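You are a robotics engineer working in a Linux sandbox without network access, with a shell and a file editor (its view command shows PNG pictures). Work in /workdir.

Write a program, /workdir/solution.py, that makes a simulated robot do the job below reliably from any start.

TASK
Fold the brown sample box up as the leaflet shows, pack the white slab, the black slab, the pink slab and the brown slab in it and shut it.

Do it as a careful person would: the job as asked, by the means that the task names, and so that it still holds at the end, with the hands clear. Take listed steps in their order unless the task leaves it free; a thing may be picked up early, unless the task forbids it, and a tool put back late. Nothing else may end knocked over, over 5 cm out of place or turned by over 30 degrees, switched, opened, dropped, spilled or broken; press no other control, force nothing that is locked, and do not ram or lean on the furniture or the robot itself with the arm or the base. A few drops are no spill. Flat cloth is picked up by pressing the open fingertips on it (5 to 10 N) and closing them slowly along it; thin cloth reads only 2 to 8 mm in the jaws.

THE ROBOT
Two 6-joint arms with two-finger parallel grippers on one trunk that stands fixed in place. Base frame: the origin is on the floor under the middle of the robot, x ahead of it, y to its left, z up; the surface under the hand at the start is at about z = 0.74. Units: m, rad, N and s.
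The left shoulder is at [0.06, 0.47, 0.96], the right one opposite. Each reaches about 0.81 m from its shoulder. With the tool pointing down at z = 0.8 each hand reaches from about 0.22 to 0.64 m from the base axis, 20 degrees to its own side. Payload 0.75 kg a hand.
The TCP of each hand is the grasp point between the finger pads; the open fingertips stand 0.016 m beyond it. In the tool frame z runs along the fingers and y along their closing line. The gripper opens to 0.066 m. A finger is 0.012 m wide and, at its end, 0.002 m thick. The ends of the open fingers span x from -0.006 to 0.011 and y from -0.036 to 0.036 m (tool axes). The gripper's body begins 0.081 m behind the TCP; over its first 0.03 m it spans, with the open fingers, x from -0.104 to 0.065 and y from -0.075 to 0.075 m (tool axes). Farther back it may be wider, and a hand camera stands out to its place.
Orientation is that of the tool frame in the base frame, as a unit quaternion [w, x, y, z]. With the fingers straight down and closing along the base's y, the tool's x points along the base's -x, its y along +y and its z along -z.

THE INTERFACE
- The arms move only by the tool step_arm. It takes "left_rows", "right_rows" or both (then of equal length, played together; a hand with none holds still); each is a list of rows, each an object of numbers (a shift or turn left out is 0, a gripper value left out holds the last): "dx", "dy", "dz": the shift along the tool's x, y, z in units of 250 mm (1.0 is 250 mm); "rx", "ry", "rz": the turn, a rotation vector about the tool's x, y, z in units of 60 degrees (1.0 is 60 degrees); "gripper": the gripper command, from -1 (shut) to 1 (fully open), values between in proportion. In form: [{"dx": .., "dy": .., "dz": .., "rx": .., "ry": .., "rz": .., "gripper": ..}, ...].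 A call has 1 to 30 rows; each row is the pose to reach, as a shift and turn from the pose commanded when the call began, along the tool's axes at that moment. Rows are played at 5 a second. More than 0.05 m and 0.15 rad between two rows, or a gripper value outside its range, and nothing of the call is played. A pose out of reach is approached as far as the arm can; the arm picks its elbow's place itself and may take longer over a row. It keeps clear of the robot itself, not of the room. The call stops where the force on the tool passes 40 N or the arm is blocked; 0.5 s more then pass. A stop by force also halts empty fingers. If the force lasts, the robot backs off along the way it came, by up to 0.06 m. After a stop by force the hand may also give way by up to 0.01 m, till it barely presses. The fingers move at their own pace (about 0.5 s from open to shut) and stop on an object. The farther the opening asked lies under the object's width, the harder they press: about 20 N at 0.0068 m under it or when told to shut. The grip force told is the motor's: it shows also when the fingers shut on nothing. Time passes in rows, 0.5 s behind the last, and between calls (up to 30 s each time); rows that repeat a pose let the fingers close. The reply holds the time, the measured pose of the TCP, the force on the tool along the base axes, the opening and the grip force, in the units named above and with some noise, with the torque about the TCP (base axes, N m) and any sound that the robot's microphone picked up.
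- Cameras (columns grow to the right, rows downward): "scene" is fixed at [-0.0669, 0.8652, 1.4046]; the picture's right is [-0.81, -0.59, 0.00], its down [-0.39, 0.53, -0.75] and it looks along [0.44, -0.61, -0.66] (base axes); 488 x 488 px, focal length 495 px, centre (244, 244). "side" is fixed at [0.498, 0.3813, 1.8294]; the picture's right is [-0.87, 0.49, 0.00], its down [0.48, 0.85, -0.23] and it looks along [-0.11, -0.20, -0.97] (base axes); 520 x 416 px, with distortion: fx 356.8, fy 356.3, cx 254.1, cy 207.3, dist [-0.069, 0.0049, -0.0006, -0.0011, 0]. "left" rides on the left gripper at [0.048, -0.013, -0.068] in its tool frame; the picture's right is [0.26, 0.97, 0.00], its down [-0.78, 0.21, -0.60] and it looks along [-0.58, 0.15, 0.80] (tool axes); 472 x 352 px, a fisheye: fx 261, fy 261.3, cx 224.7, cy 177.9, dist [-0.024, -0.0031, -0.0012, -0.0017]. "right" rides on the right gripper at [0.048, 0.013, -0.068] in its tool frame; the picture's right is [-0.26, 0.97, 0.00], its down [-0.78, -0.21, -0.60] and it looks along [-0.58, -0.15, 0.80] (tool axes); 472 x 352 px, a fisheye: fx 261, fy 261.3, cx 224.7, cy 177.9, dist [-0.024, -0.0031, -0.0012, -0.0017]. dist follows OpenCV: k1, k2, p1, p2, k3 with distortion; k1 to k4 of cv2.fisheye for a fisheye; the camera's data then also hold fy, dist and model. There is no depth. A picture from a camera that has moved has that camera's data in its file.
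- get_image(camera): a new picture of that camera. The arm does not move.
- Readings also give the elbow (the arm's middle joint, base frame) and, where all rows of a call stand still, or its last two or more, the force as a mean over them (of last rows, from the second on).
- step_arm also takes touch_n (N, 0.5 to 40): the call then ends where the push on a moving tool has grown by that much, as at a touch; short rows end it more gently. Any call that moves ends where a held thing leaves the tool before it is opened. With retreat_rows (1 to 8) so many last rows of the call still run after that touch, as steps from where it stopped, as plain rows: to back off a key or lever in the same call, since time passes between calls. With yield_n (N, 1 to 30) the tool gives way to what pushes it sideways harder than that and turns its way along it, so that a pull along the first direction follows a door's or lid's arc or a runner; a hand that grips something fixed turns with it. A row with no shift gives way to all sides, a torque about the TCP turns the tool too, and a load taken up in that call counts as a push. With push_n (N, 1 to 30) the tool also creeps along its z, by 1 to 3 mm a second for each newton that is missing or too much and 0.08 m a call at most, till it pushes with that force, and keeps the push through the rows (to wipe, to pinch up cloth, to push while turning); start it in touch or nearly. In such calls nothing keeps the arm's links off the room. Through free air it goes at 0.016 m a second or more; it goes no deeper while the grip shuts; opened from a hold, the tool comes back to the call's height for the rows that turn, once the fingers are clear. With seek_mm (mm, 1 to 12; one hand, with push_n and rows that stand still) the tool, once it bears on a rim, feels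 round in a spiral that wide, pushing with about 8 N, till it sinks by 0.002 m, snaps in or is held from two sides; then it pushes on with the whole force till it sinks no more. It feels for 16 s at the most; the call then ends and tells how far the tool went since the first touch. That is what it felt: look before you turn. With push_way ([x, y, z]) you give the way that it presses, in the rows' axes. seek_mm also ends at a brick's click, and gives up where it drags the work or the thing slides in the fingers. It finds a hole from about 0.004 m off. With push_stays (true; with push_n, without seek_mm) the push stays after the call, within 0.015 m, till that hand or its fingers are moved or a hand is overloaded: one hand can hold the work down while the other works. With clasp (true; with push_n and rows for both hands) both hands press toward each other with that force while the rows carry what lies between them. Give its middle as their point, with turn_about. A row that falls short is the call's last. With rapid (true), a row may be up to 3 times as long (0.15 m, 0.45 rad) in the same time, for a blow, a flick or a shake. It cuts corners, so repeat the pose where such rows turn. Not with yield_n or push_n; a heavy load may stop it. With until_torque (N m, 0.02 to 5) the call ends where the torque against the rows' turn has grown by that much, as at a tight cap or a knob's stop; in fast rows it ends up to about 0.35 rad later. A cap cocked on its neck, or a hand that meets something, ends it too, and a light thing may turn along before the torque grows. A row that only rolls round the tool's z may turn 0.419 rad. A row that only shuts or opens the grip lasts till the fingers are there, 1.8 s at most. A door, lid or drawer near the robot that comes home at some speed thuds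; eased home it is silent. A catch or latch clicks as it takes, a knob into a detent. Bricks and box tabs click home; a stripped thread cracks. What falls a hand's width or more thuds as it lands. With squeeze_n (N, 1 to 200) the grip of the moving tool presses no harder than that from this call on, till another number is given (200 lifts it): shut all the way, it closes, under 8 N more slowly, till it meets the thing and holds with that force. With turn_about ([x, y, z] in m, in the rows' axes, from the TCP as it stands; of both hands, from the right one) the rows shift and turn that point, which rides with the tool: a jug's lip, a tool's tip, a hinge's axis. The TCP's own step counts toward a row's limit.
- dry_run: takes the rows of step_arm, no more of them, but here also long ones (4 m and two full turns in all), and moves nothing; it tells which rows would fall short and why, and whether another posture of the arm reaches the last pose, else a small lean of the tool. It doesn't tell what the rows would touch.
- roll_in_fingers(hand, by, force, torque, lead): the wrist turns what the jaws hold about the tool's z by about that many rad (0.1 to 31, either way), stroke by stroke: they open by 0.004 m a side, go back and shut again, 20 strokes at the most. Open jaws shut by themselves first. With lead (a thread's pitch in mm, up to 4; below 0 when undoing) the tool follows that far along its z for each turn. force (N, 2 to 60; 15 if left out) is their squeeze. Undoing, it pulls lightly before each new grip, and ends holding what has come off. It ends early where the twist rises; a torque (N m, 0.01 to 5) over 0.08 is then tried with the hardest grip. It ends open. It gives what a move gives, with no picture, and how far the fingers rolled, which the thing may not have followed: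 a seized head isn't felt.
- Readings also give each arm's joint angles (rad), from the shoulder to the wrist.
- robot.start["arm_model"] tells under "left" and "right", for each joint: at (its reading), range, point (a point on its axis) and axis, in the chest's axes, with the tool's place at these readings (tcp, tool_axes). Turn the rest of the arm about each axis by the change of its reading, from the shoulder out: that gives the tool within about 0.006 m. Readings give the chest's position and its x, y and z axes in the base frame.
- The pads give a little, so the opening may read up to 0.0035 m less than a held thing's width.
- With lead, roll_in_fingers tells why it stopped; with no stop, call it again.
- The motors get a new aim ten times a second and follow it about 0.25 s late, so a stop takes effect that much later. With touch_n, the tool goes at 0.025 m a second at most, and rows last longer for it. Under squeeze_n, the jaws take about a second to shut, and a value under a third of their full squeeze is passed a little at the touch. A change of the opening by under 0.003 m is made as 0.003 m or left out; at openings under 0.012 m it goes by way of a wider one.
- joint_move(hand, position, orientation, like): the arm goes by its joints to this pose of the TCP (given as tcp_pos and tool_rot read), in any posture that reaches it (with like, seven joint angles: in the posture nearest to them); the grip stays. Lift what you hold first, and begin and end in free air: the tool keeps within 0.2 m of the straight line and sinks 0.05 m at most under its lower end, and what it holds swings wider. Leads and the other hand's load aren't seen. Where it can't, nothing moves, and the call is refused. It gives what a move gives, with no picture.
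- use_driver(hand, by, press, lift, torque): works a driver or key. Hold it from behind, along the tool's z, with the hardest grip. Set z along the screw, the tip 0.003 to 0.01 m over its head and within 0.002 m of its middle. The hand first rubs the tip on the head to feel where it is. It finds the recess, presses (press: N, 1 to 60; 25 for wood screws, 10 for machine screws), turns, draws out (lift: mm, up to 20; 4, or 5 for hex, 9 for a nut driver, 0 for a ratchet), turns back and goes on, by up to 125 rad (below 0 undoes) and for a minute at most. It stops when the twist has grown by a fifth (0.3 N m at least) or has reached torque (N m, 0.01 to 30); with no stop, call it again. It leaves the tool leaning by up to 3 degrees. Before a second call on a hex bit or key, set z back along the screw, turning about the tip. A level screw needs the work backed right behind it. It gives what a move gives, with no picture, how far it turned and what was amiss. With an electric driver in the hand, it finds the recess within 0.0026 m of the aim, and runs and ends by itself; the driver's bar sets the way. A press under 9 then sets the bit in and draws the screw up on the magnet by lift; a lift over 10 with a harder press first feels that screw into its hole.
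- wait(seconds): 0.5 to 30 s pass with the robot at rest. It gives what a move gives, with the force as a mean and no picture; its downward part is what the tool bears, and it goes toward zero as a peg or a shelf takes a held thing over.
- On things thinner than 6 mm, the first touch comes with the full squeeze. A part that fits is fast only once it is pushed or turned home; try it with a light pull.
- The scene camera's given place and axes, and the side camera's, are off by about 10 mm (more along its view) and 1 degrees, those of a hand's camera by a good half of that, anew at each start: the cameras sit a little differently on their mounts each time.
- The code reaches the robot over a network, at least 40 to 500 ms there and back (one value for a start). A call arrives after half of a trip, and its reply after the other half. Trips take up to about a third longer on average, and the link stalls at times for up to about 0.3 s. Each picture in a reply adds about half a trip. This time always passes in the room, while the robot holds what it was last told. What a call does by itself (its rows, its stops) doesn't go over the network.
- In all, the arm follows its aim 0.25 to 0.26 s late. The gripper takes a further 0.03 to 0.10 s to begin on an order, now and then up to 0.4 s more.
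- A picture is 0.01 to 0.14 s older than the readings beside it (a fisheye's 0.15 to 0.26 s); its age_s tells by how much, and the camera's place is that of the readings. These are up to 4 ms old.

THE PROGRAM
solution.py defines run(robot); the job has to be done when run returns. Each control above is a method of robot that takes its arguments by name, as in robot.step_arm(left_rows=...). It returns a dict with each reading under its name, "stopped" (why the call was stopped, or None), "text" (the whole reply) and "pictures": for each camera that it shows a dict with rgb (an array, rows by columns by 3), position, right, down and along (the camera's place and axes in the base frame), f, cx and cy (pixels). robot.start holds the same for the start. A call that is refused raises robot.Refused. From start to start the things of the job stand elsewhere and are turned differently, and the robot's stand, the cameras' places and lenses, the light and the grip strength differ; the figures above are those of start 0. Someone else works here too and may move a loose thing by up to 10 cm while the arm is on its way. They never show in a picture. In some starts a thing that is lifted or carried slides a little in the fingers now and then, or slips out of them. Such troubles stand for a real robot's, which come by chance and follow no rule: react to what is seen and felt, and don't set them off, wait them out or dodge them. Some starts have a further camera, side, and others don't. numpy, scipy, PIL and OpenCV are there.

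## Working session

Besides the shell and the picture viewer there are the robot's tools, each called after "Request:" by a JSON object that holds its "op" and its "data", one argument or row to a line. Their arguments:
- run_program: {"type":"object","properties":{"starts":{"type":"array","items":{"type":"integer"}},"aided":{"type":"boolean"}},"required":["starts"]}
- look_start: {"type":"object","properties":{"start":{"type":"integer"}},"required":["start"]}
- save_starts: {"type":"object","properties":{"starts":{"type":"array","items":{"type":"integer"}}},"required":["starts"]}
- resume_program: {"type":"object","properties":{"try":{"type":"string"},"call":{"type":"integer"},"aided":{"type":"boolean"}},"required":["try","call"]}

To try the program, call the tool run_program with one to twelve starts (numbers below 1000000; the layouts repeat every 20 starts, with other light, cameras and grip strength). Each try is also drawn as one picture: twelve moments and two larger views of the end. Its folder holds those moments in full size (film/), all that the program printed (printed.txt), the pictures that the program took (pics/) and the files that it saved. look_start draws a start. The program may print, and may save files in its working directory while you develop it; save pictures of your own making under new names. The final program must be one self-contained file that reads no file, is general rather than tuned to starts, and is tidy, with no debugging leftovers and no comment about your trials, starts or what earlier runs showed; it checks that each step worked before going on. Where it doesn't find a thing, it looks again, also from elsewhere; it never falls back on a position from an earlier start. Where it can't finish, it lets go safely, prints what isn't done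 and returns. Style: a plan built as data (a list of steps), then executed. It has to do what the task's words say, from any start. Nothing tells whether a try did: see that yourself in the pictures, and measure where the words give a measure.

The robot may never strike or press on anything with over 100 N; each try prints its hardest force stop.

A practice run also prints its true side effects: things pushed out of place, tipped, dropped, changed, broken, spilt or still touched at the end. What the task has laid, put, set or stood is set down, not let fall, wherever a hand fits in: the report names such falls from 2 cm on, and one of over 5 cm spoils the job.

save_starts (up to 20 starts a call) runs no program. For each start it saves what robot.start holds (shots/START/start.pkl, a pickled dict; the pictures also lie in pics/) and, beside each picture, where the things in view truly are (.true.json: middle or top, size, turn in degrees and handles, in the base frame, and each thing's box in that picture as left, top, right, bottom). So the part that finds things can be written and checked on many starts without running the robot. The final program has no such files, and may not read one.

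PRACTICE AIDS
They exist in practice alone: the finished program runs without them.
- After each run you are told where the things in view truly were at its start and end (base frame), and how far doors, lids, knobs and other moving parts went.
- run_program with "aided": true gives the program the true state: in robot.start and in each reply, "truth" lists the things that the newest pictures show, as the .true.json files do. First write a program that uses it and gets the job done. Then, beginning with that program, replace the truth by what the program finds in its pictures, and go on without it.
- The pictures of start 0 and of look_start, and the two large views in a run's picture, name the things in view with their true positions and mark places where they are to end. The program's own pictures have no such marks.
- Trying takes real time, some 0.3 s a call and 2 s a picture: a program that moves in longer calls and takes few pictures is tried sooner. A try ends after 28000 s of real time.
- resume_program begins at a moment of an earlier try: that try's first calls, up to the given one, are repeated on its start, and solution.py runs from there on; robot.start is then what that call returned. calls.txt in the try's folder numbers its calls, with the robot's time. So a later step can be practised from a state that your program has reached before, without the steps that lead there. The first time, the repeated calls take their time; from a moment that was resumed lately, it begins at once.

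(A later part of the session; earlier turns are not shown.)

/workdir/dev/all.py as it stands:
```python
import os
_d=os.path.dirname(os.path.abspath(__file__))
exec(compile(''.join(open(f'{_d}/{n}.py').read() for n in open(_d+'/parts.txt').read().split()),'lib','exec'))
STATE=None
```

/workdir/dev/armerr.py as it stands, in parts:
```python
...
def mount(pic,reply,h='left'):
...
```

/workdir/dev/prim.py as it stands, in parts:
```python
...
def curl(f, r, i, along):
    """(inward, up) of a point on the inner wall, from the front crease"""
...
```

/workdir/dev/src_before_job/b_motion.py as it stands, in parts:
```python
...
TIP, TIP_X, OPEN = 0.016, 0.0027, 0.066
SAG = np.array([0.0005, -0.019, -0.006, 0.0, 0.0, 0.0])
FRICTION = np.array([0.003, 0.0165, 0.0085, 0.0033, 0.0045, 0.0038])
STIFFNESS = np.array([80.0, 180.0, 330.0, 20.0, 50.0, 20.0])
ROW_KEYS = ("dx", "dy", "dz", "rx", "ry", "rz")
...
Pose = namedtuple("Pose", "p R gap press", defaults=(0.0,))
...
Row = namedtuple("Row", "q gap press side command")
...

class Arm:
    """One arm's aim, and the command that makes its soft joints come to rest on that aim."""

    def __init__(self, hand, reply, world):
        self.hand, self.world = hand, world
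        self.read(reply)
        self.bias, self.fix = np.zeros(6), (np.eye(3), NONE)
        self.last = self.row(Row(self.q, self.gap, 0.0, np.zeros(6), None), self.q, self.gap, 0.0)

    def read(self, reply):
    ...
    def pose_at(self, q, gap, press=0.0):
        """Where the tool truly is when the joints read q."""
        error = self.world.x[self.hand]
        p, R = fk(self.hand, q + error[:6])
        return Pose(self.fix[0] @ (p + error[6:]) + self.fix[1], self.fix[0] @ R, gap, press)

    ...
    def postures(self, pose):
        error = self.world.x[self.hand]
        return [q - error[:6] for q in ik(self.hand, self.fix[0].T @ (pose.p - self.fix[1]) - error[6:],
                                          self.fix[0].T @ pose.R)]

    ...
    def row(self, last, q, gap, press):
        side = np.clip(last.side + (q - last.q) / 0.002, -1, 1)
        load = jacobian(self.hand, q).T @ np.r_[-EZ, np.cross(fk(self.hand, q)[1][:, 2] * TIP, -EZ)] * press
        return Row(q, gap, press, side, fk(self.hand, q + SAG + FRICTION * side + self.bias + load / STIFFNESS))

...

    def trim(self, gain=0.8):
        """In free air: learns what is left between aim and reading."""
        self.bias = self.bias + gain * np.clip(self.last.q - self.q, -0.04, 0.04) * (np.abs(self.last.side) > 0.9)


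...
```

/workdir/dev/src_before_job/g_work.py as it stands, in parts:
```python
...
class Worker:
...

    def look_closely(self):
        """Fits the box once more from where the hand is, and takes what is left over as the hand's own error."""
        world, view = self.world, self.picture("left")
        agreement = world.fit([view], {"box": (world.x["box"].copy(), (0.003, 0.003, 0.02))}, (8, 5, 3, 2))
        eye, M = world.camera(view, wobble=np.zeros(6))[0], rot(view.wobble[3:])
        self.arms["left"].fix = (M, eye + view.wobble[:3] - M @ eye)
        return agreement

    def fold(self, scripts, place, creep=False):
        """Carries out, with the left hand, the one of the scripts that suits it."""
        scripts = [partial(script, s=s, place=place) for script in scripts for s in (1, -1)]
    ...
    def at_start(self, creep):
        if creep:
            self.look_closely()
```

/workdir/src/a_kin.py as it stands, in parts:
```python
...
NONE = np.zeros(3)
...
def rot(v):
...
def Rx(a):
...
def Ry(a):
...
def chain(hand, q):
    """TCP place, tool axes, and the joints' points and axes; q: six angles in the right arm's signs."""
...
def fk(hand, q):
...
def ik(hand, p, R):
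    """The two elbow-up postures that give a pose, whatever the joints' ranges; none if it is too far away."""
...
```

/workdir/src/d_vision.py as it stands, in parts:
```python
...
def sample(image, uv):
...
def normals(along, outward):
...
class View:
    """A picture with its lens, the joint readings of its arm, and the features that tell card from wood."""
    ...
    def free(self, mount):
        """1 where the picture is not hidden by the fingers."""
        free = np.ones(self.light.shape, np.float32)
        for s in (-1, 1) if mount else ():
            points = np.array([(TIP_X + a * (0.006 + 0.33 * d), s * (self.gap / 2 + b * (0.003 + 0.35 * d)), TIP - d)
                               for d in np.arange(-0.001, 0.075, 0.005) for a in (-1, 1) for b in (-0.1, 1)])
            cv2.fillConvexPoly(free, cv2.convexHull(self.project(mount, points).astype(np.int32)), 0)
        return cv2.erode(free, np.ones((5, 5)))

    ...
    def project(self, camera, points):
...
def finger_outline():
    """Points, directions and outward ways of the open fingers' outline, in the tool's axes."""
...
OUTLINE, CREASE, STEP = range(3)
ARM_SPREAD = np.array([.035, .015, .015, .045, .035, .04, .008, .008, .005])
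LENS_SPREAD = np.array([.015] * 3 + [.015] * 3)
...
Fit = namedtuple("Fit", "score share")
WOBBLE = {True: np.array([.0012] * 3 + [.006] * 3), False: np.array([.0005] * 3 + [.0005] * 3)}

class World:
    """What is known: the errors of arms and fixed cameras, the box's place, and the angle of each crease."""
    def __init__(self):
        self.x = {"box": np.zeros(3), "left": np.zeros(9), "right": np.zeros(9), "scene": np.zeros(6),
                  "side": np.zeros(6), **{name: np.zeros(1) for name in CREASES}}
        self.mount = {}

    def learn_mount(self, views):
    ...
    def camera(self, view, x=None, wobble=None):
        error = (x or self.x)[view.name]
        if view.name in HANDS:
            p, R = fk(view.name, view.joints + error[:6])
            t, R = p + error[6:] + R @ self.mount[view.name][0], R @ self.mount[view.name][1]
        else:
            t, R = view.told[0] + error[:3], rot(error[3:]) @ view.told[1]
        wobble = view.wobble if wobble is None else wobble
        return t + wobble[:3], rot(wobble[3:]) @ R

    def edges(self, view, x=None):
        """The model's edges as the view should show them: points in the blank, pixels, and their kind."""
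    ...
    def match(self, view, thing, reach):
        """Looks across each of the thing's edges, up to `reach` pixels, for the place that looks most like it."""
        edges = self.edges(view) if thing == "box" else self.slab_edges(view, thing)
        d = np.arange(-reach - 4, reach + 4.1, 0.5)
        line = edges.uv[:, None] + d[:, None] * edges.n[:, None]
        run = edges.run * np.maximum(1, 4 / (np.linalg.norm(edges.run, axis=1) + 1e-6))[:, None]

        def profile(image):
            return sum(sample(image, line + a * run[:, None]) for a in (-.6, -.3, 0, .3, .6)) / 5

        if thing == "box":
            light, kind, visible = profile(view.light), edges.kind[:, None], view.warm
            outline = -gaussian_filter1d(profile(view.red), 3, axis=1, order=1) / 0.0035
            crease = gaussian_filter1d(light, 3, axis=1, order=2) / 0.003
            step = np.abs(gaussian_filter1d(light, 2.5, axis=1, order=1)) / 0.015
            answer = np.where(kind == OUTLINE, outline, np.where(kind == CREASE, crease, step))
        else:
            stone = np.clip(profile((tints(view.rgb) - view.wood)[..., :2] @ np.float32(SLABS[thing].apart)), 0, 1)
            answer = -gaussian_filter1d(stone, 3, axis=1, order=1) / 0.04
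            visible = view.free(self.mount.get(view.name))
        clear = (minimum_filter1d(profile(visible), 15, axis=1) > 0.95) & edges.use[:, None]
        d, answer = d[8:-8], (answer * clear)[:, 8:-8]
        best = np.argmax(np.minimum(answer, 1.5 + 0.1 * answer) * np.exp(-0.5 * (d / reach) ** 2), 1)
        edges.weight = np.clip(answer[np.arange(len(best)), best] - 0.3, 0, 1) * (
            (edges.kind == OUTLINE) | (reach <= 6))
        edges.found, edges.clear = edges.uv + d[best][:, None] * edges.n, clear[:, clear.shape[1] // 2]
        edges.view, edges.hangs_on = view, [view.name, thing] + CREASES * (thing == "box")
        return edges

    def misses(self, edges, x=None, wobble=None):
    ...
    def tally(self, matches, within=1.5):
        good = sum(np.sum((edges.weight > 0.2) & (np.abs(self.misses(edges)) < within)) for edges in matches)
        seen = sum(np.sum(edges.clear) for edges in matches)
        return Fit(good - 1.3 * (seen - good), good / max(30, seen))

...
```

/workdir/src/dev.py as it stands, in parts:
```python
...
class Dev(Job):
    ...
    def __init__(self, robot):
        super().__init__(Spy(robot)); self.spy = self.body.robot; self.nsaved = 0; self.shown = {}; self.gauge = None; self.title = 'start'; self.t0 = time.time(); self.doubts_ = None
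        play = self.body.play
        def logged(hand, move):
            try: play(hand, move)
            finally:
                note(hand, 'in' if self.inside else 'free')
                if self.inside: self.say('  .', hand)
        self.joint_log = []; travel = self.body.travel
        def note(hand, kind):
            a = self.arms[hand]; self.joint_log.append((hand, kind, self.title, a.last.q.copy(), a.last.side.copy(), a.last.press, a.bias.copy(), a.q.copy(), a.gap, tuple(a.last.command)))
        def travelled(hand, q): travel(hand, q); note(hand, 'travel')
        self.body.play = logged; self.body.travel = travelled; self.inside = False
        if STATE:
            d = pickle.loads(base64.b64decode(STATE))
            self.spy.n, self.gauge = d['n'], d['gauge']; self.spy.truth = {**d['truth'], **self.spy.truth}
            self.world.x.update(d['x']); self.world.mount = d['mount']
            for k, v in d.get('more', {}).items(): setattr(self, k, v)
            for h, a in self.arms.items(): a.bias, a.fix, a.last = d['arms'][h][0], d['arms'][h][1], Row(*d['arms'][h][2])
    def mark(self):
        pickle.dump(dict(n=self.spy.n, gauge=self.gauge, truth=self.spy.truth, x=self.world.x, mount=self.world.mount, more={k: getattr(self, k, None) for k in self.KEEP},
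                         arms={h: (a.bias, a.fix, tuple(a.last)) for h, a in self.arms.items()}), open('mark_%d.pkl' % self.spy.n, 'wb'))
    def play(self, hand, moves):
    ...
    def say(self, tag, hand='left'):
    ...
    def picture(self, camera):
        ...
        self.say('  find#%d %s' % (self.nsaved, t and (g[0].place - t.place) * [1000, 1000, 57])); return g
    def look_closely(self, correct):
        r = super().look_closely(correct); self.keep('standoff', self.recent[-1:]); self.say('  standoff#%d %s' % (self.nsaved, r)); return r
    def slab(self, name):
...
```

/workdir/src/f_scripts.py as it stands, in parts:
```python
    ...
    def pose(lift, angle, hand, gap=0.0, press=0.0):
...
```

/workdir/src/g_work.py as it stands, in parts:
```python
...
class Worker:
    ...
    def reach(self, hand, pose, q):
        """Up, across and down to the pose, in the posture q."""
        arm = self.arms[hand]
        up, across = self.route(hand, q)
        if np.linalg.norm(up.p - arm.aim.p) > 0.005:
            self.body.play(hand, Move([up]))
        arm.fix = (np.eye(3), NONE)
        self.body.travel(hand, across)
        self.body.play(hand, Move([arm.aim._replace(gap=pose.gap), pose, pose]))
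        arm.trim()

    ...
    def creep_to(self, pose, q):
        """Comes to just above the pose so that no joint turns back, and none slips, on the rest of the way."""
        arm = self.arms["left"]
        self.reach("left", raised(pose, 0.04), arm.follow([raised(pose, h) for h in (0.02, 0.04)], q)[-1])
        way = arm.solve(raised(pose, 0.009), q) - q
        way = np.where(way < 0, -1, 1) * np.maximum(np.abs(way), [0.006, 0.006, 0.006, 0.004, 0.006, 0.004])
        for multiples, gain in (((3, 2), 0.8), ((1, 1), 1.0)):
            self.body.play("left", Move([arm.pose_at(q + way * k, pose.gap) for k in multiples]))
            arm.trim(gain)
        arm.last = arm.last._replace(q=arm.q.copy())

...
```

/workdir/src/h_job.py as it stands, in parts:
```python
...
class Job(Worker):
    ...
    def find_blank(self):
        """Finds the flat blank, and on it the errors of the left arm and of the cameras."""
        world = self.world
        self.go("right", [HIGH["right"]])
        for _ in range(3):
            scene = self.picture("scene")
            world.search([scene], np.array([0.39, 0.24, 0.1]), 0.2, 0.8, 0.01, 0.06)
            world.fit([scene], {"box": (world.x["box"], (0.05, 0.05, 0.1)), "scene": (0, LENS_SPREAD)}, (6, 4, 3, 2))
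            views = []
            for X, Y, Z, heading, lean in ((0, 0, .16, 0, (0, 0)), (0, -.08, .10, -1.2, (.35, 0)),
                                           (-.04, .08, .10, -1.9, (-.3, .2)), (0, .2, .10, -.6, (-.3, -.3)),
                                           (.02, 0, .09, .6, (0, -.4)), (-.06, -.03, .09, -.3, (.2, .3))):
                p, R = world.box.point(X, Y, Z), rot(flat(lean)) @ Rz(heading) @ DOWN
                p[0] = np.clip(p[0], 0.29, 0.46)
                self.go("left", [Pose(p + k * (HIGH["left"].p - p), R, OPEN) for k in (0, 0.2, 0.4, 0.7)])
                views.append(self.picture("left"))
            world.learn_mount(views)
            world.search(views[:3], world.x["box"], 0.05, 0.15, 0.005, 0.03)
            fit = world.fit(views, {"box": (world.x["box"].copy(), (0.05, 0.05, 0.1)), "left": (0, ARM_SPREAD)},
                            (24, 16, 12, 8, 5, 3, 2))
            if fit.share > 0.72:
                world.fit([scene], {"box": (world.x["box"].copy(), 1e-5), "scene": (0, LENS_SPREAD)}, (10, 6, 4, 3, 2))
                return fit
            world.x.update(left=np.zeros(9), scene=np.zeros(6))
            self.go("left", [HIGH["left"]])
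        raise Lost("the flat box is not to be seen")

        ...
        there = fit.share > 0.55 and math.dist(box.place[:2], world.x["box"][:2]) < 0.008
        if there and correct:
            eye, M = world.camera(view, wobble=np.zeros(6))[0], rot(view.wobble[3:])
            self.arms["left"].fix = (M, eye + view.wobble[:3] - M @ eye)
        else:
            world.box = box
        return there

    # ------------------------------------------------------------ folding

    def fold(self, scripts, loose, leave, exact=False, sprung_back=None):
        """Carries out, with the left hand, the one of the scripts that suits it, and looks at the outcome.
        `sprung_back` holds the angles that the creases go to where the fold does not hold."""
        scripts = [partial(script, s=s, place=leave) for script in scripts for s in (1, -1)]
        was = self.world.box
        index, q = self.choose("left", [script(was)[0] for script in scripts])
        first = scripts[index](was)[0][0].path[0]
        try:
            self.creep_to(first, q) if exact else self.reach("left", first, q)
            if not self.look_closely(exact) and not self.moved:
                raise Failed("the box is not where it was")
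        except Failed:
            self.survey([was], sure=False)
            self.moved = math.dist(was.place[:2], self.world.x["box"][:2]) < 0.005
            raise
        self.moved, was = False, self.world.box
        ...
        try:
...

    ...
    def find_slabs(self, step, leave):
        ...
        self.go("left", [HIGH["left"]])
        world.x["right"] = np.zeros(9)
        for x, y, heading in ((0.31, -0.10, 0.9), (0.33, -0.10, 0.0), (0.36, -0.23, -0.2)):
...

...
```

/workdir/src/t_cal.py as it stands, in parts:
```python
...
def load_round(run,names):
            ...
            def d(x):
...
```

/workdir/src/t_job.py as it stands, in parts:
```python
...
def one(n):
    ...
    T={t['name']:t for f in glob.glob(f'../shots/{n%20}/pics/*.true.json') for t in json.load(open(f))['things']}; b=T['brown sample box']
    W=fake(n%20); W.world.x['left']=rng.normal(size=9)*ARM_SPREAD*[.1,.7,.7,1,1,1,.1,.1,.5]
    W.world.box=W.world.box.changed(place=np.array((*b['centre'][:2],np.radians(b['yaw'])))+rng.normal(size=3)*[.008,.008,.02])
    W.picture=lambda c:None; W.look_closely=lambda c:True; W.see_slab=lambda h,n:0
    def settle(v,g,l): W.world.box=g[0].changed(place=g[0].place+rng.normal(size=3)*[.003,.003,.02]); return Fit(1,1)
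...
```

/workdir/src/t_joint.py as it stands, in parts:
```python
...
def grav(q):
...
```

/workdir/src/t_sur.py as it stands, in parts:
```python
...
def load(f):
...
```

```bash
cd /workdir; for r in 048_start11 048_start4 049_start11 049_start2; do echo "#### $r"; awk '/^== /{p=($0~/inner wall/)} p' runs/$r/log.txt | grep -v standoff | cut -c1-130 | head -42; done | head -130
```

```text
#### 048_start11
== fold the inner wall down (mark 396, 858 s)
  . e[-1  1  0] F[ 2 -1  6] g24.4 | box 358,340 y-1 
  . e[-1  0  0] F[-3  2  5] g1.8 | box 357,342 y-1 
  . e[2 1 1] F[-8  0  8] g1.8 | box 360,337 y-1 t1 S-=72 S+=72 FE-=118 FE+=120 F=91 R=63 I=7 
  . e[2 2 1] F[ 8  2 -4] g14.6 | box 361,338 y-1 S-=75 S+=74 FE-=115 FE+=116 
  . e[2 0 4] F[-11  10  19] g35.0 | box 360,338 y-1 S-=83 S+=82 FE-=123 FE+=125 R=74 
  . e[2 3 4] F[-10  11  19] g11.8 | box 360,342 y-1 
  . e[1 3 7] F[ 1  4 22] g13.0 | box 360,342 y-1 I=14 
  . e[2 3 7] F[-8  8  8] g58.0 | box 360,342 y-1 S-=86 S+=86 R=76 I=11 
  . e[0 0 0] F[ 4 -4  8] g42.6 | box 363,336 y-1 S-=91 S+=92 FE-=127 FE+=128 R=82 
  . e[ 2 -2  5] F[ -1   0 -10] g52.6 | box 364,346 y-1 S-=76 S+=74 FE-=86 FE+=87 F=61 R=46 I=1 
  find#40 [3.5 6.5 1.5] | box 364,346 y-1 
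  survey#41 q0.92 F60 R38 I10 d[0 2 0] R-8 I+9 | box 364,346 y-1 
  FAILED stopped in row 9 (left hand): the force on the tool passed its limit at 40 N (the readings are from after the stop); the 
== fold the inner wall down (mark 426, 930 s)
  . e[ 1 -1  0] F[ 4 -1  5] g23.8 | box 364,346 y-1 
  . e[-1 -1 -1] F[1 0 5] g1.8 | box 364,346 y-1 
  . e[2 0 0] F[-7 -1  8] g1.8 | box 366,342 y0 S+=77 FE-=110 FE+=112 F=90 R=63 I=8 
  . e[1 1 0] F[ 7  2 -2] g15.0 | box 366,342 y0 S-=79 R=67 
  . e[ 2 -2  4] F[-10   9  18] g35.2 | box 366,342 y0 S-=85 S+=85 FE-=116 FE+=118 R=76 
  . e[2 0 0] F[-5 10 14] g11.2 | box 365,346 y0 S-=90 S+=90 R=86 
  . e[1 1 1] F[ 6 -2 10] g11.6 | box 365,346 y0 
  . e[1 2 1] F[-5  5  1] g58.4 | box 365,348 y0 FE-=113 
  . e[0 0 0] F[ 1 -1  6] g52.0 | box 368,344 y-1 FE+=115 I=15 
  . e[ 3 -2  4] F[ 0  1 -9] g62.2 | box 370,354 y-1 S-=75 S+=74 FE-=87 FE+=86 F=61 R=49 I=3 
  find#43 [-6.1  3.6 -1.4] | box 370,354 y-1 
  survey#44 q0.90 F60 R29 I26 d[0 2 0] R-20 I+23 | box 370,354 y-1 
  FAILED stopped in row 10 (left hand): the force on the tool passed its limit at 40 N (the readings are from after the stop); the
== fold the inner wall down (mark 456, 1004 s)
  . e[ 0  0 -1] F[3 0 5] g24.2 | box 370,354 y-1 
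  . e[-2  0 -2] F[-3  2  4] g1.8 | box 370,354 y-1 
  . e[ 1 -1  0] F[-8  0 10] g1.8 | box 372,351 y-1 S+=77 FE-=109 FE+=111 F=89 R=63 I=9 
  . e[2 1 0] F[ 9  1 -2] g15.0 | box 372,351 y-1 S-=79 R=66 
  . e[ 2 -2  4] F[-10   9  18] g35.2 | box 372,351 y-1 S-=85 S+=85 FE-=116 FE+=119 F=92 R=76 
  . e[1 0 0] F[-8 10 13] g13.2 | box 371,354 y-1 S-=91 S+=91 R=87 
  . e[0 2 0] F[ 3  1 14] g14.0 | box 370,354 y-1 I=12 
  . e[0 3 0] F[-2  3  0] g57.8 | box 370,354 y-1 FE-=113 FE+=116 
  . e[0 0 0] F[-1  3  5] g52.8 | box 373,351 y-1 R=79 I=21 
  . e[ 3 -2  4] F[ 0  0 -9] g62.4 | box 375,355 y-1 S-=75 S+=74 FE-=86 FE+=86 F=60 R=50 I=7 
  find#46 [-5.3  1.1 -1.3] | box 375,355 y-1 
  survey#47 q0.90 F60 R31 I29 d[ 0  2 -1] R-18 I+21 | box 375,355 y-1 
  FAILED stopped in row 10 (left hand): the force on the tool passed its limit at 40 N (the readings are from after the stop); the
#### 048_start4
== fold the inner wall down (mark 456, 842 s)
  . e[ 0  0 -1] F[ 3 -3  5] g24.1 | box 353,341 y-4 
  . e[ 0  1 -2] F[-2  1  4] g1.9 | box 353,343 y-4 
  . e[2 2 0] F[-9  0 10] g2.2 | box 353,345 y-4 S-=76 S+=75 FE-=106 FE+=107 F=84 R=66 I=10 
  . e[2 2 1] F[ 8  1 -1] g15.9 | box 353,346 y-4 
  . e[ 2 -1  5] F[-13  12  23] g34.4 | box 353,346 y-4 S-=85 S+=84 FE-=116 FE+=118 F=87 R=82 I=7 
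  . e[ 2 -1  1] F[-9 11 16] g12.2 | box 353,347 y-4 S-=91 S+=91 FE-=113 F=84 R=93 
  . e[2 0 3] F[ 3 -2 20] g12.6 | box 353,347 y-4 FE+=114 I=10 
  . e[2 3 2] F[-7  4  3] g57.3 | box 353,349 y-4 
  . e[0 0 0] F[ 1 -2  4] g51.4 | box 356,345 y-4 FE-=110 R=90 I=12 
  . e[3 0 3] F[-2  0 -9] g61.4 | box 358,364 y-4 S-=74 S+=73 FE-=83 FE+=83 BE+=81 F=47 R=53 I=1 
  find#47 [-4.  -1.9 -1.9] | box 358,364 y-4 
  survey#48 q0.92 F46 R46 I10 d[0 2 0] R-6 I+9 | box 358,364 y-4 
  FAILED stopped in row 8 (left hand): the force on the tool passed its limit at 40 N (the readings are from after the stop); the 
== fold the inner wall down (mark 486, 905 s)
  . e[-1  0  0] F[ 5 -1  5] g25.5 | box 358,364 y-4 
  . e[-1  0 -2] F[3 0 6] g1.9 | box 356,364 y-4 
  . e[ 0  1 -1] F[-16   6   4] g1.9 | box 352,342 y-4 
  . e[-2  1 -6] F[-3  0 -7] g20.0 | box 352,342 y-4 
  survey#50 q0.90  d[ 1  1 -1] I+5 | box 352,342 y-4 
  . e[0 1 0] F[ 3 -1  6] g24.4 | box 352,342 y-4 
  . e[-1  1  0] F[ 0 -1  5] g1.9 | box 352,343 y-4 
  . e[1 1 0] F[-8 -1 10] g2.2 | box 353,345 y-4 FE-=106 FE+=107 F=82 R=70 I=8 
  . e[1 2 0] F[ 8  1 -2] g15.9 | box 353,347 y-4 S-=77 S+=76 FE-=102 FE+=104 R=74 
  . e[2 0 3] F[-12  11  18] g34.8 | box 353,347 y-4 S-=86 S+=86 FE-=115 FE+=118 R=88 
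  . e[1 0 1] F[-7 10 17] g11.8 | box 353,348 y-4 S-=91 S+=92 R=96 
  . e[2 2 3] F[ 2  0 19] g13.3 | box 353,348 y-4 
  . e[1 4 3] F[-1  4  4] g57.7 | box 353,350 y-4 
  . e[0 0 0] F[-3  1  4] g47.4 | box 356,343 y-4 FE-=112 R=91 I=12 
  . e[ 2 -2  5] F[ -2   0 -10] g57.3 | box 361,394 y-4 S-=74 S+=72 FE-=83 FE+=83 F=50 R=57 I=2 
  find#52 [-5.9 -1.2 -1.9] | box 361,394 y-4 F=46 
  survey#53 q0.91 F46 R48 I11 d[0 2 0] R-6 I+10 | box 361,394 y-4 
  FAILED stopped in row 9 (left hand): the force on the tool passed its limit at 40 N (the readings are from after the stop); the 
== fold the inner wall down (mark 536, 998 s)
  . e[0 0 0] F[ 5 -1  5] g25.2 | box 361,394 y-4 
  . e[ 0  0 -1] F[-2  1  6] g1.9 | box 359,394 y-4 
  . e[-1  2 -1] F[-16   6   3] g1.9 | box 351,343 y-5 
  . e[-1  1 -2] F[-4  0 -8] g20.0 | box 351,343 y-5 
  survey#55 q0.93  d[1 1 0] R-4 I+5 | box 351,343 y-5 
  . e[1 2 1] F[ 4 -1  7] g24.4 | box 351,343 y-5 
  . e[ 0  2 -1] F[2 0 4] g1.9 | box 351,345 y-5 
  . e[1 0 0] F[-10  -1  10] g2.2 | box 352,346 y-5 FE-=106 FE+=107 F=81 R=72 I=6 
#### 049_start11
== fold the inner wall down (mark 430, 1032 s)
  . e[ 1 -1  0] F[ 2 -3  6] g24.0 | box 364,341 y-3 
  . e[ 1  1 -2] F[ 1 -2  6] g1.8 | box 364,345 y-3 
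  . e[4 0 2] F[-8 -1  8] g1.8 | box 366,337 y-2 t1 S-=75 S+=76 FE-=118 FE+=116 F=95 R=53 I=13 
  . e[4 1 1] F[ 8  1 -3] g15.0 | box 366,339 y-2 FE-=114 FE+=112 
  . e[ 3 -5  6] F[-8  8 19] g34.8 | box 366,340 y-2 S-=82 S+=82 R=65 
  . e[ 4 -1  6] F[-7  9 22] g11.6 | box 365,344 y-2 FE-=116 FE+=115 R=70 
  . e[ 3 -1  5] F[ 4 -1 18] g12.0 | box 366,344 y-2 S-=87 S+=87 F=91 R=75 I=16 
  . e[3 1 4] F[-6  4  1] g57.6 | box 366,347 y-3 R=80 
  . e[0 0 0] F[-1  0  6] g43.0 | box 367,339 y-3 S-=92 S+=91 I=20 
  . e[ 3 -2  5] F[ 0  0 -9] g53.0 | box 372,386 y-3 S-=75 S+=78 FE-=81 FE+=82 F=63 R=48 I=7 
  find#51 [ 3.1 -1.1  1.6] | box 372,386 y-3 FE-=77 FE+=79 F=54 R=46 
  survey#52 q0.89 F55 R30 I24 d[0 1 0] R-15 I+17 FE-+20 | box 372,386 y-3 
  FAILED stopped in row 10 (left hand): the force on the tool passed its limit at 40 N (the readings are from after the stop); the
== fold the inner wall down (mark 457, 1102 s)
  . e[-1 -1  0] F[3 0 4] g24.6 | box 372,386 y-3 
  . e[ 0 -1  0] F[ 3 -1  9] g1.8 | box 370,386 y-3 
  . e[1 0 0] F[-14   4   2] g1.8 | box 363,346 y-3 
  . e[-1 -2 -4] F[-2  0 -7] g19.8 | box 363,345 y-3 
  survey#54 q0.86  d[ 1  3 -1] R-15 I+15 FE-+20 | box 363,345 y-3 
  . e[0 1 0] F[ 2 -2  7] g24.2 | box 363,345 y-3 
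  . e[ 0  1 -1] F[-3  2  4] g1.8 | box 363,347 y-3 
  . e[2 0 0] F[-7  0 10] g1.8 | box 365,345 y-2 FE-=110 FE+=106 F=87 R=60 I=14 
  . e[2 2 0] F[7 2 0] g15.2 | box 365,346 y-2 FE-=107 FE+=103 
  . e[2 0 1] F[-7  8 12] g35.6 | box 365,346 y-2 S-=90 S+=89 FE-=115 FE+=109 F=90 R=80 
  . e[ 2  2 -2] F[-8 11 10] g12.0 | box 364,348 y-2 FE-=110 FE+=90 R=86 
  . e[-1  3 -3] F[ 4 -2  6] g12.4 | box 362,348 y-3 FE-=102 
  . e[ 0  4 -4] F[-4  2 -5] g58.0 | box 362,346 y-3 FE-=92 R=90 
  . e[-1 -1 -3] F[-5  3  8] g30.8 | box 362,347 y-3 R=97 I=44 
  . e[ 4 -2  3] F[-4  3  1] g25.6 | box 365,346 y-3 I=57 
  . e[ 5 -3  6] F[-9  9  4] g11.6 | box 366,345 y-2 t1 R=71 I=103 
  . e[ 2 -2  4] F[ 10 -10   1] g9.4 | box 365,346 y-3 R=78 
  . e[ 5 -2  6] F[-10   7   3] g8.2 | box 366,345 y-3 R=71 I=109 
  . e[ 2 -1  3] F[ 0  1 -8] g40.2 | box 365,344 y-3 S-=81 S+=81 FE-=82 FE+=82 F=55 R=52 I=55 
  survey#56 q0.86 F55 R74 I33 d[0 2 0] R+22 I-22 FE-+13 | box 365,344 y-3 
== fold the inner wall down (mark 502, 1218 s)
  . e[ 0  0 -1] F[-7  2  8] g24.0 | box 365,344 y-3 
  . e[ 1 -2  0] F[-6  2  8] g1.8 | box 365,344 y-3 
  . e[0 0 0] F[-8 -2  7] g1.8 | box 365,371 y-3 t1 
  . e[-2  2 -3] F[ 9 -1 -8] g14.4 | box 365,371 y-3 
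  . e[-2 -6  4] F[-14   7  22] g36.0 | box 365,371 y-3 
  . e[ 0 -3  6] F[-7  5 22] g17.2 | box 366,370 y-3 t4 S-=84 S+=84 F=52 R=55 B=-3 
#### 049_start2
```

```bash
cd /workdir
grep -n "^==" runs/049_start2/log.txt | cut -c1-60 | tr '\n' ';'; echo; awk '/^== /{p=($0~/lift the front|raise the front|wall top|inner wall|back wall/)} p' runs/049_start2/log.txt | grep -v standoff | cut -c1-130 | head -75
```

```text
2:== lift the far side (mark 21, 29 s);11:== lift the far side (mark 44, 75 s);18:== stand the far side up (mark 63, 109 s);27:== stand the far side up (mark 84, 154 s);38:== lift the near side (mark 111, 289 s);47:== lift the near side (mark 134, 329 s);54:== stand the near side up (mark 153, 363 s);63:== stand the near side up (mark 174, 408 s);74:== fold the near front ear in (mark 195, 467 s);83:== fold the near back ear in (mark 213, 507 s);92:== fold the far front ear in (mark 232, 555 s);101:== fold the far back ear in (mark 250, 593 s);110:== lift the front wall (mark 269, 637 s);127:== lift the front wall (mark 320, 716 s);144:== raise the front wall (mark 369, 795 s);159:== raise the front wall (mark 405, 861 s);168:== fold the wall top over (mark 424, 899 s);177:== fold the inner wall down (mark 443, 946 s);192:== fold the inner wall down (mark 470, 1006 s);207:== fold the inner wall down (mark 497, 1067 s);230:== raise the back wall (mark 542, 1167 s);246:== raise the back wall (mark 591, 1260 s);253:== raise the back wall (mark 621, 1293 s);268:== raise the back wall (mark 681, 1365 s);276:== press the tabs home (mark 701, 1391 s);283:== press the tabs home (mark 731, 1423 s);296:== press the tabs home (mark 777, 1491 s);303:== press the tabs home (mark 806, 1528 s);308:== press the tabs home (mark 822, 1548 s);315:== press the tabs home (mark 851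, 1586 s);
== lift the front wall (mark 269, 637 s)
  . e[0 0 0] F[3 0 4] g25.5 | box 375,332 y6 
  . e[ 0  1 -2] F[7 0 8] g1.8 | box 374,332 y6 
  . e[ 1  1 -1] F[13 -3 -3] g1.8 | box 360,345 y-1 
  . e[ 1  0 -3] F[-1 -2 -6] g19.8 | box 359,345 y-1 
  survey#31 q0.91  d[ 1  1 -1]  | box 359,345 y-1 
  . e[ 0  0 -1] F[ 2 -2  5] g25.8 | box 359,345 y-1 
  . e[ 1  1 -1] F[ 2 -1  9] g1.8 | box 360,346 y-1 
  . e[0 0 0] F[ 2 -6  1] g2.1 | box 333,339 y17 t45 S-=61 FE-=57 F=39 R=3 B=-3 
  . e[ 0 -3  2] F[-6 15  6] g20.1 | box 332,309 y18 t22 FE-=45 F=21 B=2 
  find#33 [  7.7 -52.3  12. ] | box 332,340 y12 t47 FE-=57 F=28 
  survey#34 q0.17 F105 d[-29 -70  42] F+91 FE++5 S-+16 FE-+11 | box 366,366 y-19 FE-=63 F=14 R=0 
  find#35 [-6.1  1.4 -2.7] | box 366,366 y-19 
  survey#36 q0.89 F14 d[1 1 0] FE++5 FE-+4 | box 366,366 y-19 
  FAILED stopped in row 12 (left hand): the force on the tool passed its limit at 40 N (the readings are from after the stop); the
== lift the front wall (mark 320, 716 s)
  . e[1 0 0] F[2 0 4] g24.9 | box 366,366 y-19 
  . e[ 1  0 -1] F[10 -4  8] g2.1 | box 366,366 y-19 
  . e[ 0  0 -1] F[ 6 -2 -5] g1.8 | box 359,350 y-4 
  . e[ 1  1 -2] F[-1  0 -8] g19.8 | box 360,349 y-3 
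  survey#38 q0.93  d[ 0  0 -1] FE-+4 | box 360,349 y-3 
  . e[ 1 -1  0] F[ 2 -2  5] g25.2 | box 360,349 y-3 
  . e[ 1  0 -1] F[-2  1  6] g1.8 | box 360,349 y-3 
  . e[ 2 -1  2] F[-9 16 18] g2.1 | box 363,317 y-7 t51 S+=71 FE-=66 F=51 B=-3 
  . e[2 0 2] F[11 -8  0] g2.7 | box 416,380 y-30 t1 S+=74 FE+=48 F=20 B=1 
  . e[ 1 -2  2] F[ 4 -2 -3] g2.7 | box 416,380 y-30 t1 
  . e[ 1 -1  1] F[-1  1 -7] g19.5 | box 416,380 y-30 FE+=57 
  survey#40 q0.22 F69 d[-56 -30  26] F+49 FE++21 BE-+6 | box 416,380 y-30 
  find#41 [-5.8 -0.4 -1.9] | box 416,380 y-30 
  survey#42 q0.88 F20 d[ 1  0 -1] FE++8 | box 416,380 y-30 
== raise the front wall (mark 369, 795 s)
  . e[ 2 -1  1] F[ 3 -1  5] g25.2 | box 416,380 y-30 
  . e[ 1 -1  0] F[0 0 6] g2.1 | box 416,379 y-30 
  . e[ 2 -2  0] F[14 -5 -4] g1.8 | box 361,350 y-4 S+=77 
  . e[ 2 -1 -1] F[-2 -1 -6] g19.8 | box 360,350 y-3 
  survey#44 q0.93  d[ 0  0 -1] I-5 FE++5 FE-+5 | box 360,350 y-3 
  . e[-2 -3  3] F[  7 -17  -2] g35.7 | box 360,350 y-3 
  . e[-2  2 -4] F[  8 -14  -7] g2.1 | box 360,358 y-4 t2 S+=74 F=28 R=5 I=5 
  . e[-1  2 -1] F[ 9 -7 -4] g2.1 | box 362,380 y-3 t1 S+=70 FE-=75 FE+=79 F=65 R=14 I=14 
  . e[ 1  1 -1] F[-8 12  3] g1.8 | box 362,355 y-4 t1 FE+=74 F=37 R=4 I=3 
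  . e[ 1  0 -1] F[-8 12  3] g1.8 | box 362,354 y-3 t2 
  . e[-1  0 -1] F[-8 15  3] g19.8 | box 362,354 y-3 F=29 
  survey#46 q0.90 F27 d[0 2 0]  | box 362,354 y-3 
== raise the front wall (mark 405, 861 s)
  . e[ 0 -2 -1] F[  7 -14  -6] g31.8 | box 362,354 y-3 
  . e[ 0 -1 -2] F[  8 -13  -7] g1.8 | box 361,354 y-3 F=41 
  . e[1 0 0] F[10 -6 -4] g2.1 | box 362,357 y-3 t1 FE-=98 FE+=102 F=94 R=1 
  . e[ 1 -1  0] F[-7 11  4] g1.8 | box 362,353 y-3 t1 FE-=73 FE+=74 F=46 
  . e[ 1 -1  0] F[-7 11  3] g1.8 | box 361,347 y-3 
  . e[ 0  0 -1] F[-8 14  3] g19.8 | box 361,347 y-3 
  survey#48 q0.89 F44 d[ 0  2 -1] FE++6 | box 361,347 y-3 
== fold the wall top over (mark 424, 899 s)
  . e[ 0 -1  1] F[ 7 -9 -2] g19.8 | box 361,347 y-3 
  . e[0 0 1] F[ 6 -9 -1] g2.1 | box 361,347 y-3 
  . e[-1  0  0] F[ 7 -7  2] g2.4 | box 360,350 y-3 FE+=79 F=64 R=24 
  . e[0 0 0] F[-9  2 18] g2.7 | box 361,350 y-4 S-=68 S+=74 FE-=103 FE+=98 F=67 R=87 
  . e[2 0 2] F[-9  7  2] g2.1 | box 361,346 y-3 FE-=73 FE+=74 F=50 R=45 
  . e[ 2 -1  1] F[-1 -1 -8] g20.1 | box 362,346 y-3 F=45 
  survey#50 q0.93 R46 F45 d[ 0  1 -1] FE++7 | box 362,346 y-3 
== fold the inner wall down (mark 443, 946 s)
  . e[ 0 -1  0] F[ 2 -1  5] g24.3 | box 362,346 y-3 
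  . e[-1  0 -2] F[-4  3  3] g1.8 | box 361,346 y-3 
  . e[ 3 -1  1] F[-7  0  8] g2.1 | box 365,345 y-4 S-=72 FE-=114 FE+=112 F=87 R=65 I=9 
  . e[3 1 2] F[7 1 0] g15.3 | box 366,348 y-4 FE-=108 FE+=106 R=68 
  . e[ 3 -3  5] F[-7  8 18] g35.4 | box 365,348 y-4 S-=85 S+=85 FE-=115 FE+=112 R=84 
  . e[ 2 -2  0] F[-2  6 11] g12.0 | box 364,350 y-4 S-=91 S+=90 FE-=112 FE+=108 F=82 R=94 
  . e[1 1 1] F[ 0  0 13] g12.0 | box 363,351 y-4 
  . e[1 1 2] F[-3  3 -1] g57.9 | box 364,352 y-4 FE-=106 FE+=103 
  . e[0 0 0] F[ 0 -2  5] g52.2 | box 366,350 y-4 R=87 I=20 
  . e[ 4 -3  6] F[-1  2 -8] g62.4 | box 370,365 y-3 S-=74 S+=76 FE-=74 FE+=75 F=46 R=53 I=7 
  find#52 [ 2.3  2.1 -1.9] | box 370,365 y-3 
  survey#53 q0.93 F46 R49 I12 d[ 0  1 -1] I+5 FE++6 | box 370,365 y-3 
  FAILED stopped in row 10 (left hand): the force on the tool passed its limit at 40 N (the readings are from after the stop); the
== fold the inner wall down (mark 470, 1006 s)
  . e[-1  0 -1] F[2 1 5] g24.3 | box 370,365 y-3 
```

```bash
cd /workdir/src; cp -r /workdir/src /workdir/dev/src_049
python3 - <<'EOF'
import re
def sub(f,a,b,n=1):
    s=open(f).read(); assert s.count(a)>=1,(f,a); open(f,'w').write(s.replace(a,b) if n==0 else s.replace(a,b,n))
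# --- motion
f='b_motion.py'
sub(f,'''SAG = np.array([0.0005, -0.019, -0.006, 0.0, 0.0, 0.0])
FRICTION = np.array([0.003, 0.0165, 0.0085, 0.0033, 0.0045, 0.0038])
''','''# How far each joint rests from its command (rad): at no load, and more for each m of the links' levers.
SAG = np.array([[0, -0.0017, -0.002, -0.0004, -0.0005, -0.001], [0, -0.0214, -0.0073, -0.08, -0.025, 0]])
FRICTION = np.array([[0.0025, 0.0085, 0.0059, 0.0015, 0.004, 0.0033], [0, 0.0112, 0.002, 0, 0, 0]])
LINK_WEIGHTS = np.array([[0, 1, 0, 0, 0, 0], [0, 1, 1, 0, 0, 0], [0, 1.3, 1.3, 1.3, 1.3, 0]])
''')
sub(f,'''class Arm:''','''def levers(hand, q):
    """The weighted levers of upper arm, forearm and hand about each joint."""
    p, _, points, axes = chain(hand, q)
    middles = (points[1:4] + np.vstack([points[2:4], p])) / 2
    return np.sum(np.cross(axes, points - middles[:, None])[..., 2] * LINK_WEIGHTS, 0)


class Arm:''')
sub(f,"self.bias, self.fix = np.zeros(6), (np.eye(3), NONE)","self.bias = np.zeros((2, 6))")
sub(f,"return Pose(self.fix[0] @ (p + error[6:]) + self.fix[1], self.fix[0] @ R, gap, press)","return Pose(p + error[6:9], R, gap, press)")
sub(f,'''ik(self.hand, self.fix[0].T @ (pose.p - self.fix[1]) - error[6:],
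                                          self.fix[0].T @ pose.R)]''','''ik(self.hand, pose.p - error[6:9], pose.R)]''')
sub(f,'''        return Row(q, gap, press, side, fk(self.hand, q + SAG + FRICTION * side + self.bias + load / STIFFNESS))''',
'''        lever = levers(self.hand, q)
        sag, friction = self.bias + [SAG[0] + SAG[1] * lever, FRICTION[0] + FRICTION[1] * np.abs(lever)]
        return Row(q, gap, press, side, fk(self.hand, q + sag + friction * side + load / STIFFNESS))''')
sub(f,'''    def trim(self, gain=0.8):
        """In free air: learns what is left between aim and reading."""
        self.bias = self.bias + gain * np.clip(self.last.q - self.q, -0.04, 0.04) * (np.abs(self.last.side) > 0.9)''',
'''    def trim(self, gain=0.25):
        """In free air: learns what is left between aim and reading, for the way that each joint has just gone."""
        left = np.clip(self.last.q - self.q, -0.02, 0.02) * (np.abs(self.last.side) > 0.9)
        self.bias = self.bias + gain / 2 * np.array([left, left * self.last.side])''')
# --- vision
f='d_vision.py'
sub(f,"ARM_SPREAD = np.array([.035, .015, .015, .045, .035, .04, .008, .008, .005])",
"# An arm's errors: its joints' zeros, its shoulder's place, and its camera's turn about the fingertips.\nARM_SPREAD = np.array([.035, .015, .015, .045, .035, .04, .008, .008, .005, .007, .007])")
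sub(f,"True: np.array([.0012] * 3 + [.006] * 3)","True: np.array([.0006] * 3 + [.0025] * 3)")
sub(f,'"left": np.zeros(9), "right": np.zeros(9)','"left": np.zeros(11), "right": np.zeros(11)')
sub(f,'''            t, R = p + error[6:] + R @ self.mount[view.name][0], R @ self.mount[view.name][1]''',
'''            (place, axes), turned = self.mount[view.name], R @ Rx(error[9]) @ Ry(error[10])
            t, R = p + error[6:9] + turned @ place, turned @ axes''')
sub(f,'''            light, kind, visible = profile(view.light), edges.kind[:, None], view.warm
''','''            light, kind, visible = profile(view.light), edges.kind[:, None], visible * view.warm
''')
sub(f,'''        if thing == "box":
            light''','''        visible = view.free(self.mount.get(view.name))
        if thing == "box":
            light''')
sub(f,'''            visible = view.free(self.mount.get(view.name))
        clear''','''        clear''')
sub(f,'''        good = sum(np.sum((edges.weight > 0.2) & (np.abs(self.misses(edges)) < within)) for edges in matches)
        seen = sum(np.sum(edges.clear) for edges in matches)
''','''        found = np.concatenate([(edges.weight > 0.2) & (np.abs(self.misses(edges)) < within) for edges in matches])
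        plain = np.concatenate([edges.clear & (edges.kind != CREASE) for edges in matches])
        good, seen = found.sum(), (found | plain).sum()
''')
sub(f,'''        free = np.ones(self.light.shape, np.float32)
        for s in (-1, 1) if mount else ():''','''        free = np.ones(self.light.shape, np.float32)
        for s in (-1, 1) if mount else ():''')
sub('g_work.py',"        arm.fix = (np.eye(3), NONE)\n","")
sub('g_work.py',"for multiples, gain in (((3, 2), 0.8), ((1, 1), 1.0)):","for multiples, gain in (((3, 2), 0.5), ((1, 1), 0.7)):")
f='h_job.py'
sub(f,"left=np.zeros(9)","left=np.zeros(11)"); sub(f,'world.x["right"] = np.zeros(9)','world.x["right"] = np.zeros(11)')
s=open(f).read()
a=s.index("    def look_closely"); b=s.index("    # ------------------------------------------------------------ folding")
s=s[:a]+'''    def look_closely(self):
        """From just before a script begins: whether the box is still there."""
        world, box = self.world, self.world.box
        fit = world.fit([self.picture("left")], {"box": (box.place, (0.002, 0.002, 0.01))}, (8, 5, 3, 2))
        there = fit.share > 0.55 and math.dist(box.place[:2], world.x["box"][:2]) < 0.008
        if not there:
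            world.box = box
        return there

'''+s[b:]
s=s.replace("self.look_closely(exact)","self.look_closely()")
open(f,'w').write(s)
f='dev.py'
sub(f,"def look_closely(self, correct):\n        r = super().look_closely(correct);","def look_closely(self):\n        o = self.world.x['box'].copy(); r = super().look_closely(); r2 = (self.world.x['box'] - o) * [1000, 1000, 57];")
sub(f,"self.say('  standoff#%d %s' % (self.nsaved, r))","self.say('  standoff#%d %s %s' % (self.nsaved, r, r2))")
sub(f,"a.bias, a.fix, a.last = d['arms'][h][0], d['arms'][h][1], Row(*d['arms'][h][2])","a.bias, a.last = d['arms'][h][0], Row(*d['arms'][h][1])")
sub(f,"(a.bias, a.fix, tuple(a.last))","(a.bias, tuple(a.last))")
sub('t_job.py',"rng.normal(size=9)*ARM_SPREAD*[.1,.7,.7,1,1,1,.1,.1,.5]","rng.normal(size=11)*ARM_SPREAD*[.1,.7,.7,1,1,1,.1,.1,.5,1,1]")
sub('t_job.py',"W.look_closely=lambda c:True","W.look_closely=lambda:True")
EOF
python3 - <<'EOF'
import sys; sys.path.insert(0,'/workdir/src')
from t_joint import *
q=np.array([.1,.4,1.2,.5,.8,.2]); print(levers('left',q)*1000, np.array([1,1,1.3])@grav(q)*1000)
EOF
python3 t_cal.py | tail -1
```

```text
[   0.  1108.5  627.8  -44.6   76.6    0. ] [   0.  1108.5  627.8  -44.6   76.6    0. ]
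Fit(score=np.float64(730.0), share=np.float64(0.9408284023668639)) [318.2 168.1 181.4] [  4.4  -2.3   5.2 -10.1 -15.1  39.7  -0.1   0.1   0.3 -21.   -3.1] [array([ 0. , -0.1,  0.2,  0.5, -0.3, -0.8]), array([ 0.1,  0.3,  0.1,  1.6, -0.1, -1. ]), array([ 0.1,  0.2, -0.1, -1.4, -0.4, -0.2]), array([-0.1,  0. , -0.1, -0.7, -0.1,  1. ]), array([-0.3, -0. , -0. , -0.5,  0.8,  0.3]), array([ 0.1, -0.3, -0. ,  0.6, -0.5,  0.3])]
```

```bash
cd /workdir/src; cat > /tmp/t1.py <<'EOF'
import sys; sys.path.insert(0,'/workdir/src')
from t_cal import *
np.set_printoptions(precision=2)
run='/workdir/runs/049_start7'
V=load_round(run,['003_scene','006_left','010_left','013_left','017_left','021_left','024_left'])
views=V[1:]
w=World(); w.learn_mount(views); p0,A0=w.mount['left']
T=Rx(-.021)@Ry(-.003); tips=np.array([[TIP_X,s*.033,TIP] for s in (1,-1)])
print((tips-T@p0)@(T@A0)*1000)
for v in views:
    p,R=fk('left',v.joints); v.told=(p+R@T@p0,R@T@A0)
print([round(m[2],2) for m in map(find_mount,views)])
w.learn_mount(views); p1,A1=w.mount['left']; print((tips-p1)@A1*1000,(p1-T@p0)*1000)
EOF
python3 /tmp/t1.py
```

```text
006_left 1.0; 010_left 1.2; 013_left 0.4; 017_left 1.1; 021_left 0.4; 024_left 1.4; 
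[[ 30.57  -4.47  97.14]
 [-33.23 -17.22  86.04]]
[0.76, 0.82, 0.55, 0.84, 0.79, 0.82]
[[ 30.44  -4.44  96.85]
 [-33.36 -17.19  85.75]] [-0.11  0.17  0.25]
```

```bash
cd /workdir/src; cat > /tmp/t2.py <<'EOF'
import sys; sys.path.insert(0,'/workdir/src')
from t_cal import *
np.set_printoptions(precision=1)
def fit6(view,place,axes):
    points,along,outward=finger_outline(); image=view.rgb[...,0].copy(); x=np.r_[place,0,0,0]
    cam=lambda x:(x[:3],rot(x[3:])@axes)
    for reach in (3,2,2):
        uv=view.project(cam(x),points); n=normals(view.project(cam(x),points+along*.001)-uv,view.project(cam(x),points+outward*.001)-uv)
        d=np.arange(-reach-4,reach+4.1,.25)
        rise=gaussian_filter1d(sample(image,uv[:,None]+d[:,None]*n[:,None]),3,axis=1,order=1)[:,16:-16]
        found,weight=uv+d[16:-16][rise.argmax(1)][:,None]*n,np.clip(rise.max(1)/2-.3,0,1)
        r=least_squares(lambda x:np.sum((view.project(cam(x),points)-found)*n,1)*weight,x,loss='soft_l1',f_scale=.5,x_scale=[.01]*3+[.1]*3); x=r.x
    return x[3:]*1000,np.sqrt(np.diag(np.linalg.inv(r.jac.T@r.jac)))[3:]*300
for s in (11,2,4,7):
    run=f'/workdir/runs/049_start{s}'
    if s==7: views=load_round(run,['006_left','010_left','013_left','017_left','021_left','024_left'])
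    else: views=[View(*v) for v in pickle.load(open(run+'/views_001.pkl','rb'))['views'] if v[0]=='left']
    w=World(); w.learn_mount(views); R=[fit6(v,*w.mount['left']) for v in views]
    scene=w; print(s,np.median([r[0] for r in R],0),np.std([r[0] for r in R],0),R[0][1])
EOF
python3 /tmp/t2.py
```

```text
11 [  5.9 -12.1   9.3] [1.2 0.8 0.9] [2.4 1.9 1.5]
2 [-2.3 -1.2  2. ] [1.3 0.7 0.9] [2.6 2.  1.8]
4 [12.6 -7.2  4.2] [3.6 1.2 2.3] [2.9 2.3 1.8]
006_left 1.0; 010_left 1.2; 013_left 0.4; 017_left 1.1; 021_left 0.4; 024_left 1.4; 
7 [-13.3   3.5  -5.8] [3.5 2.2 1.9] [2.8 2.  2. ]
```

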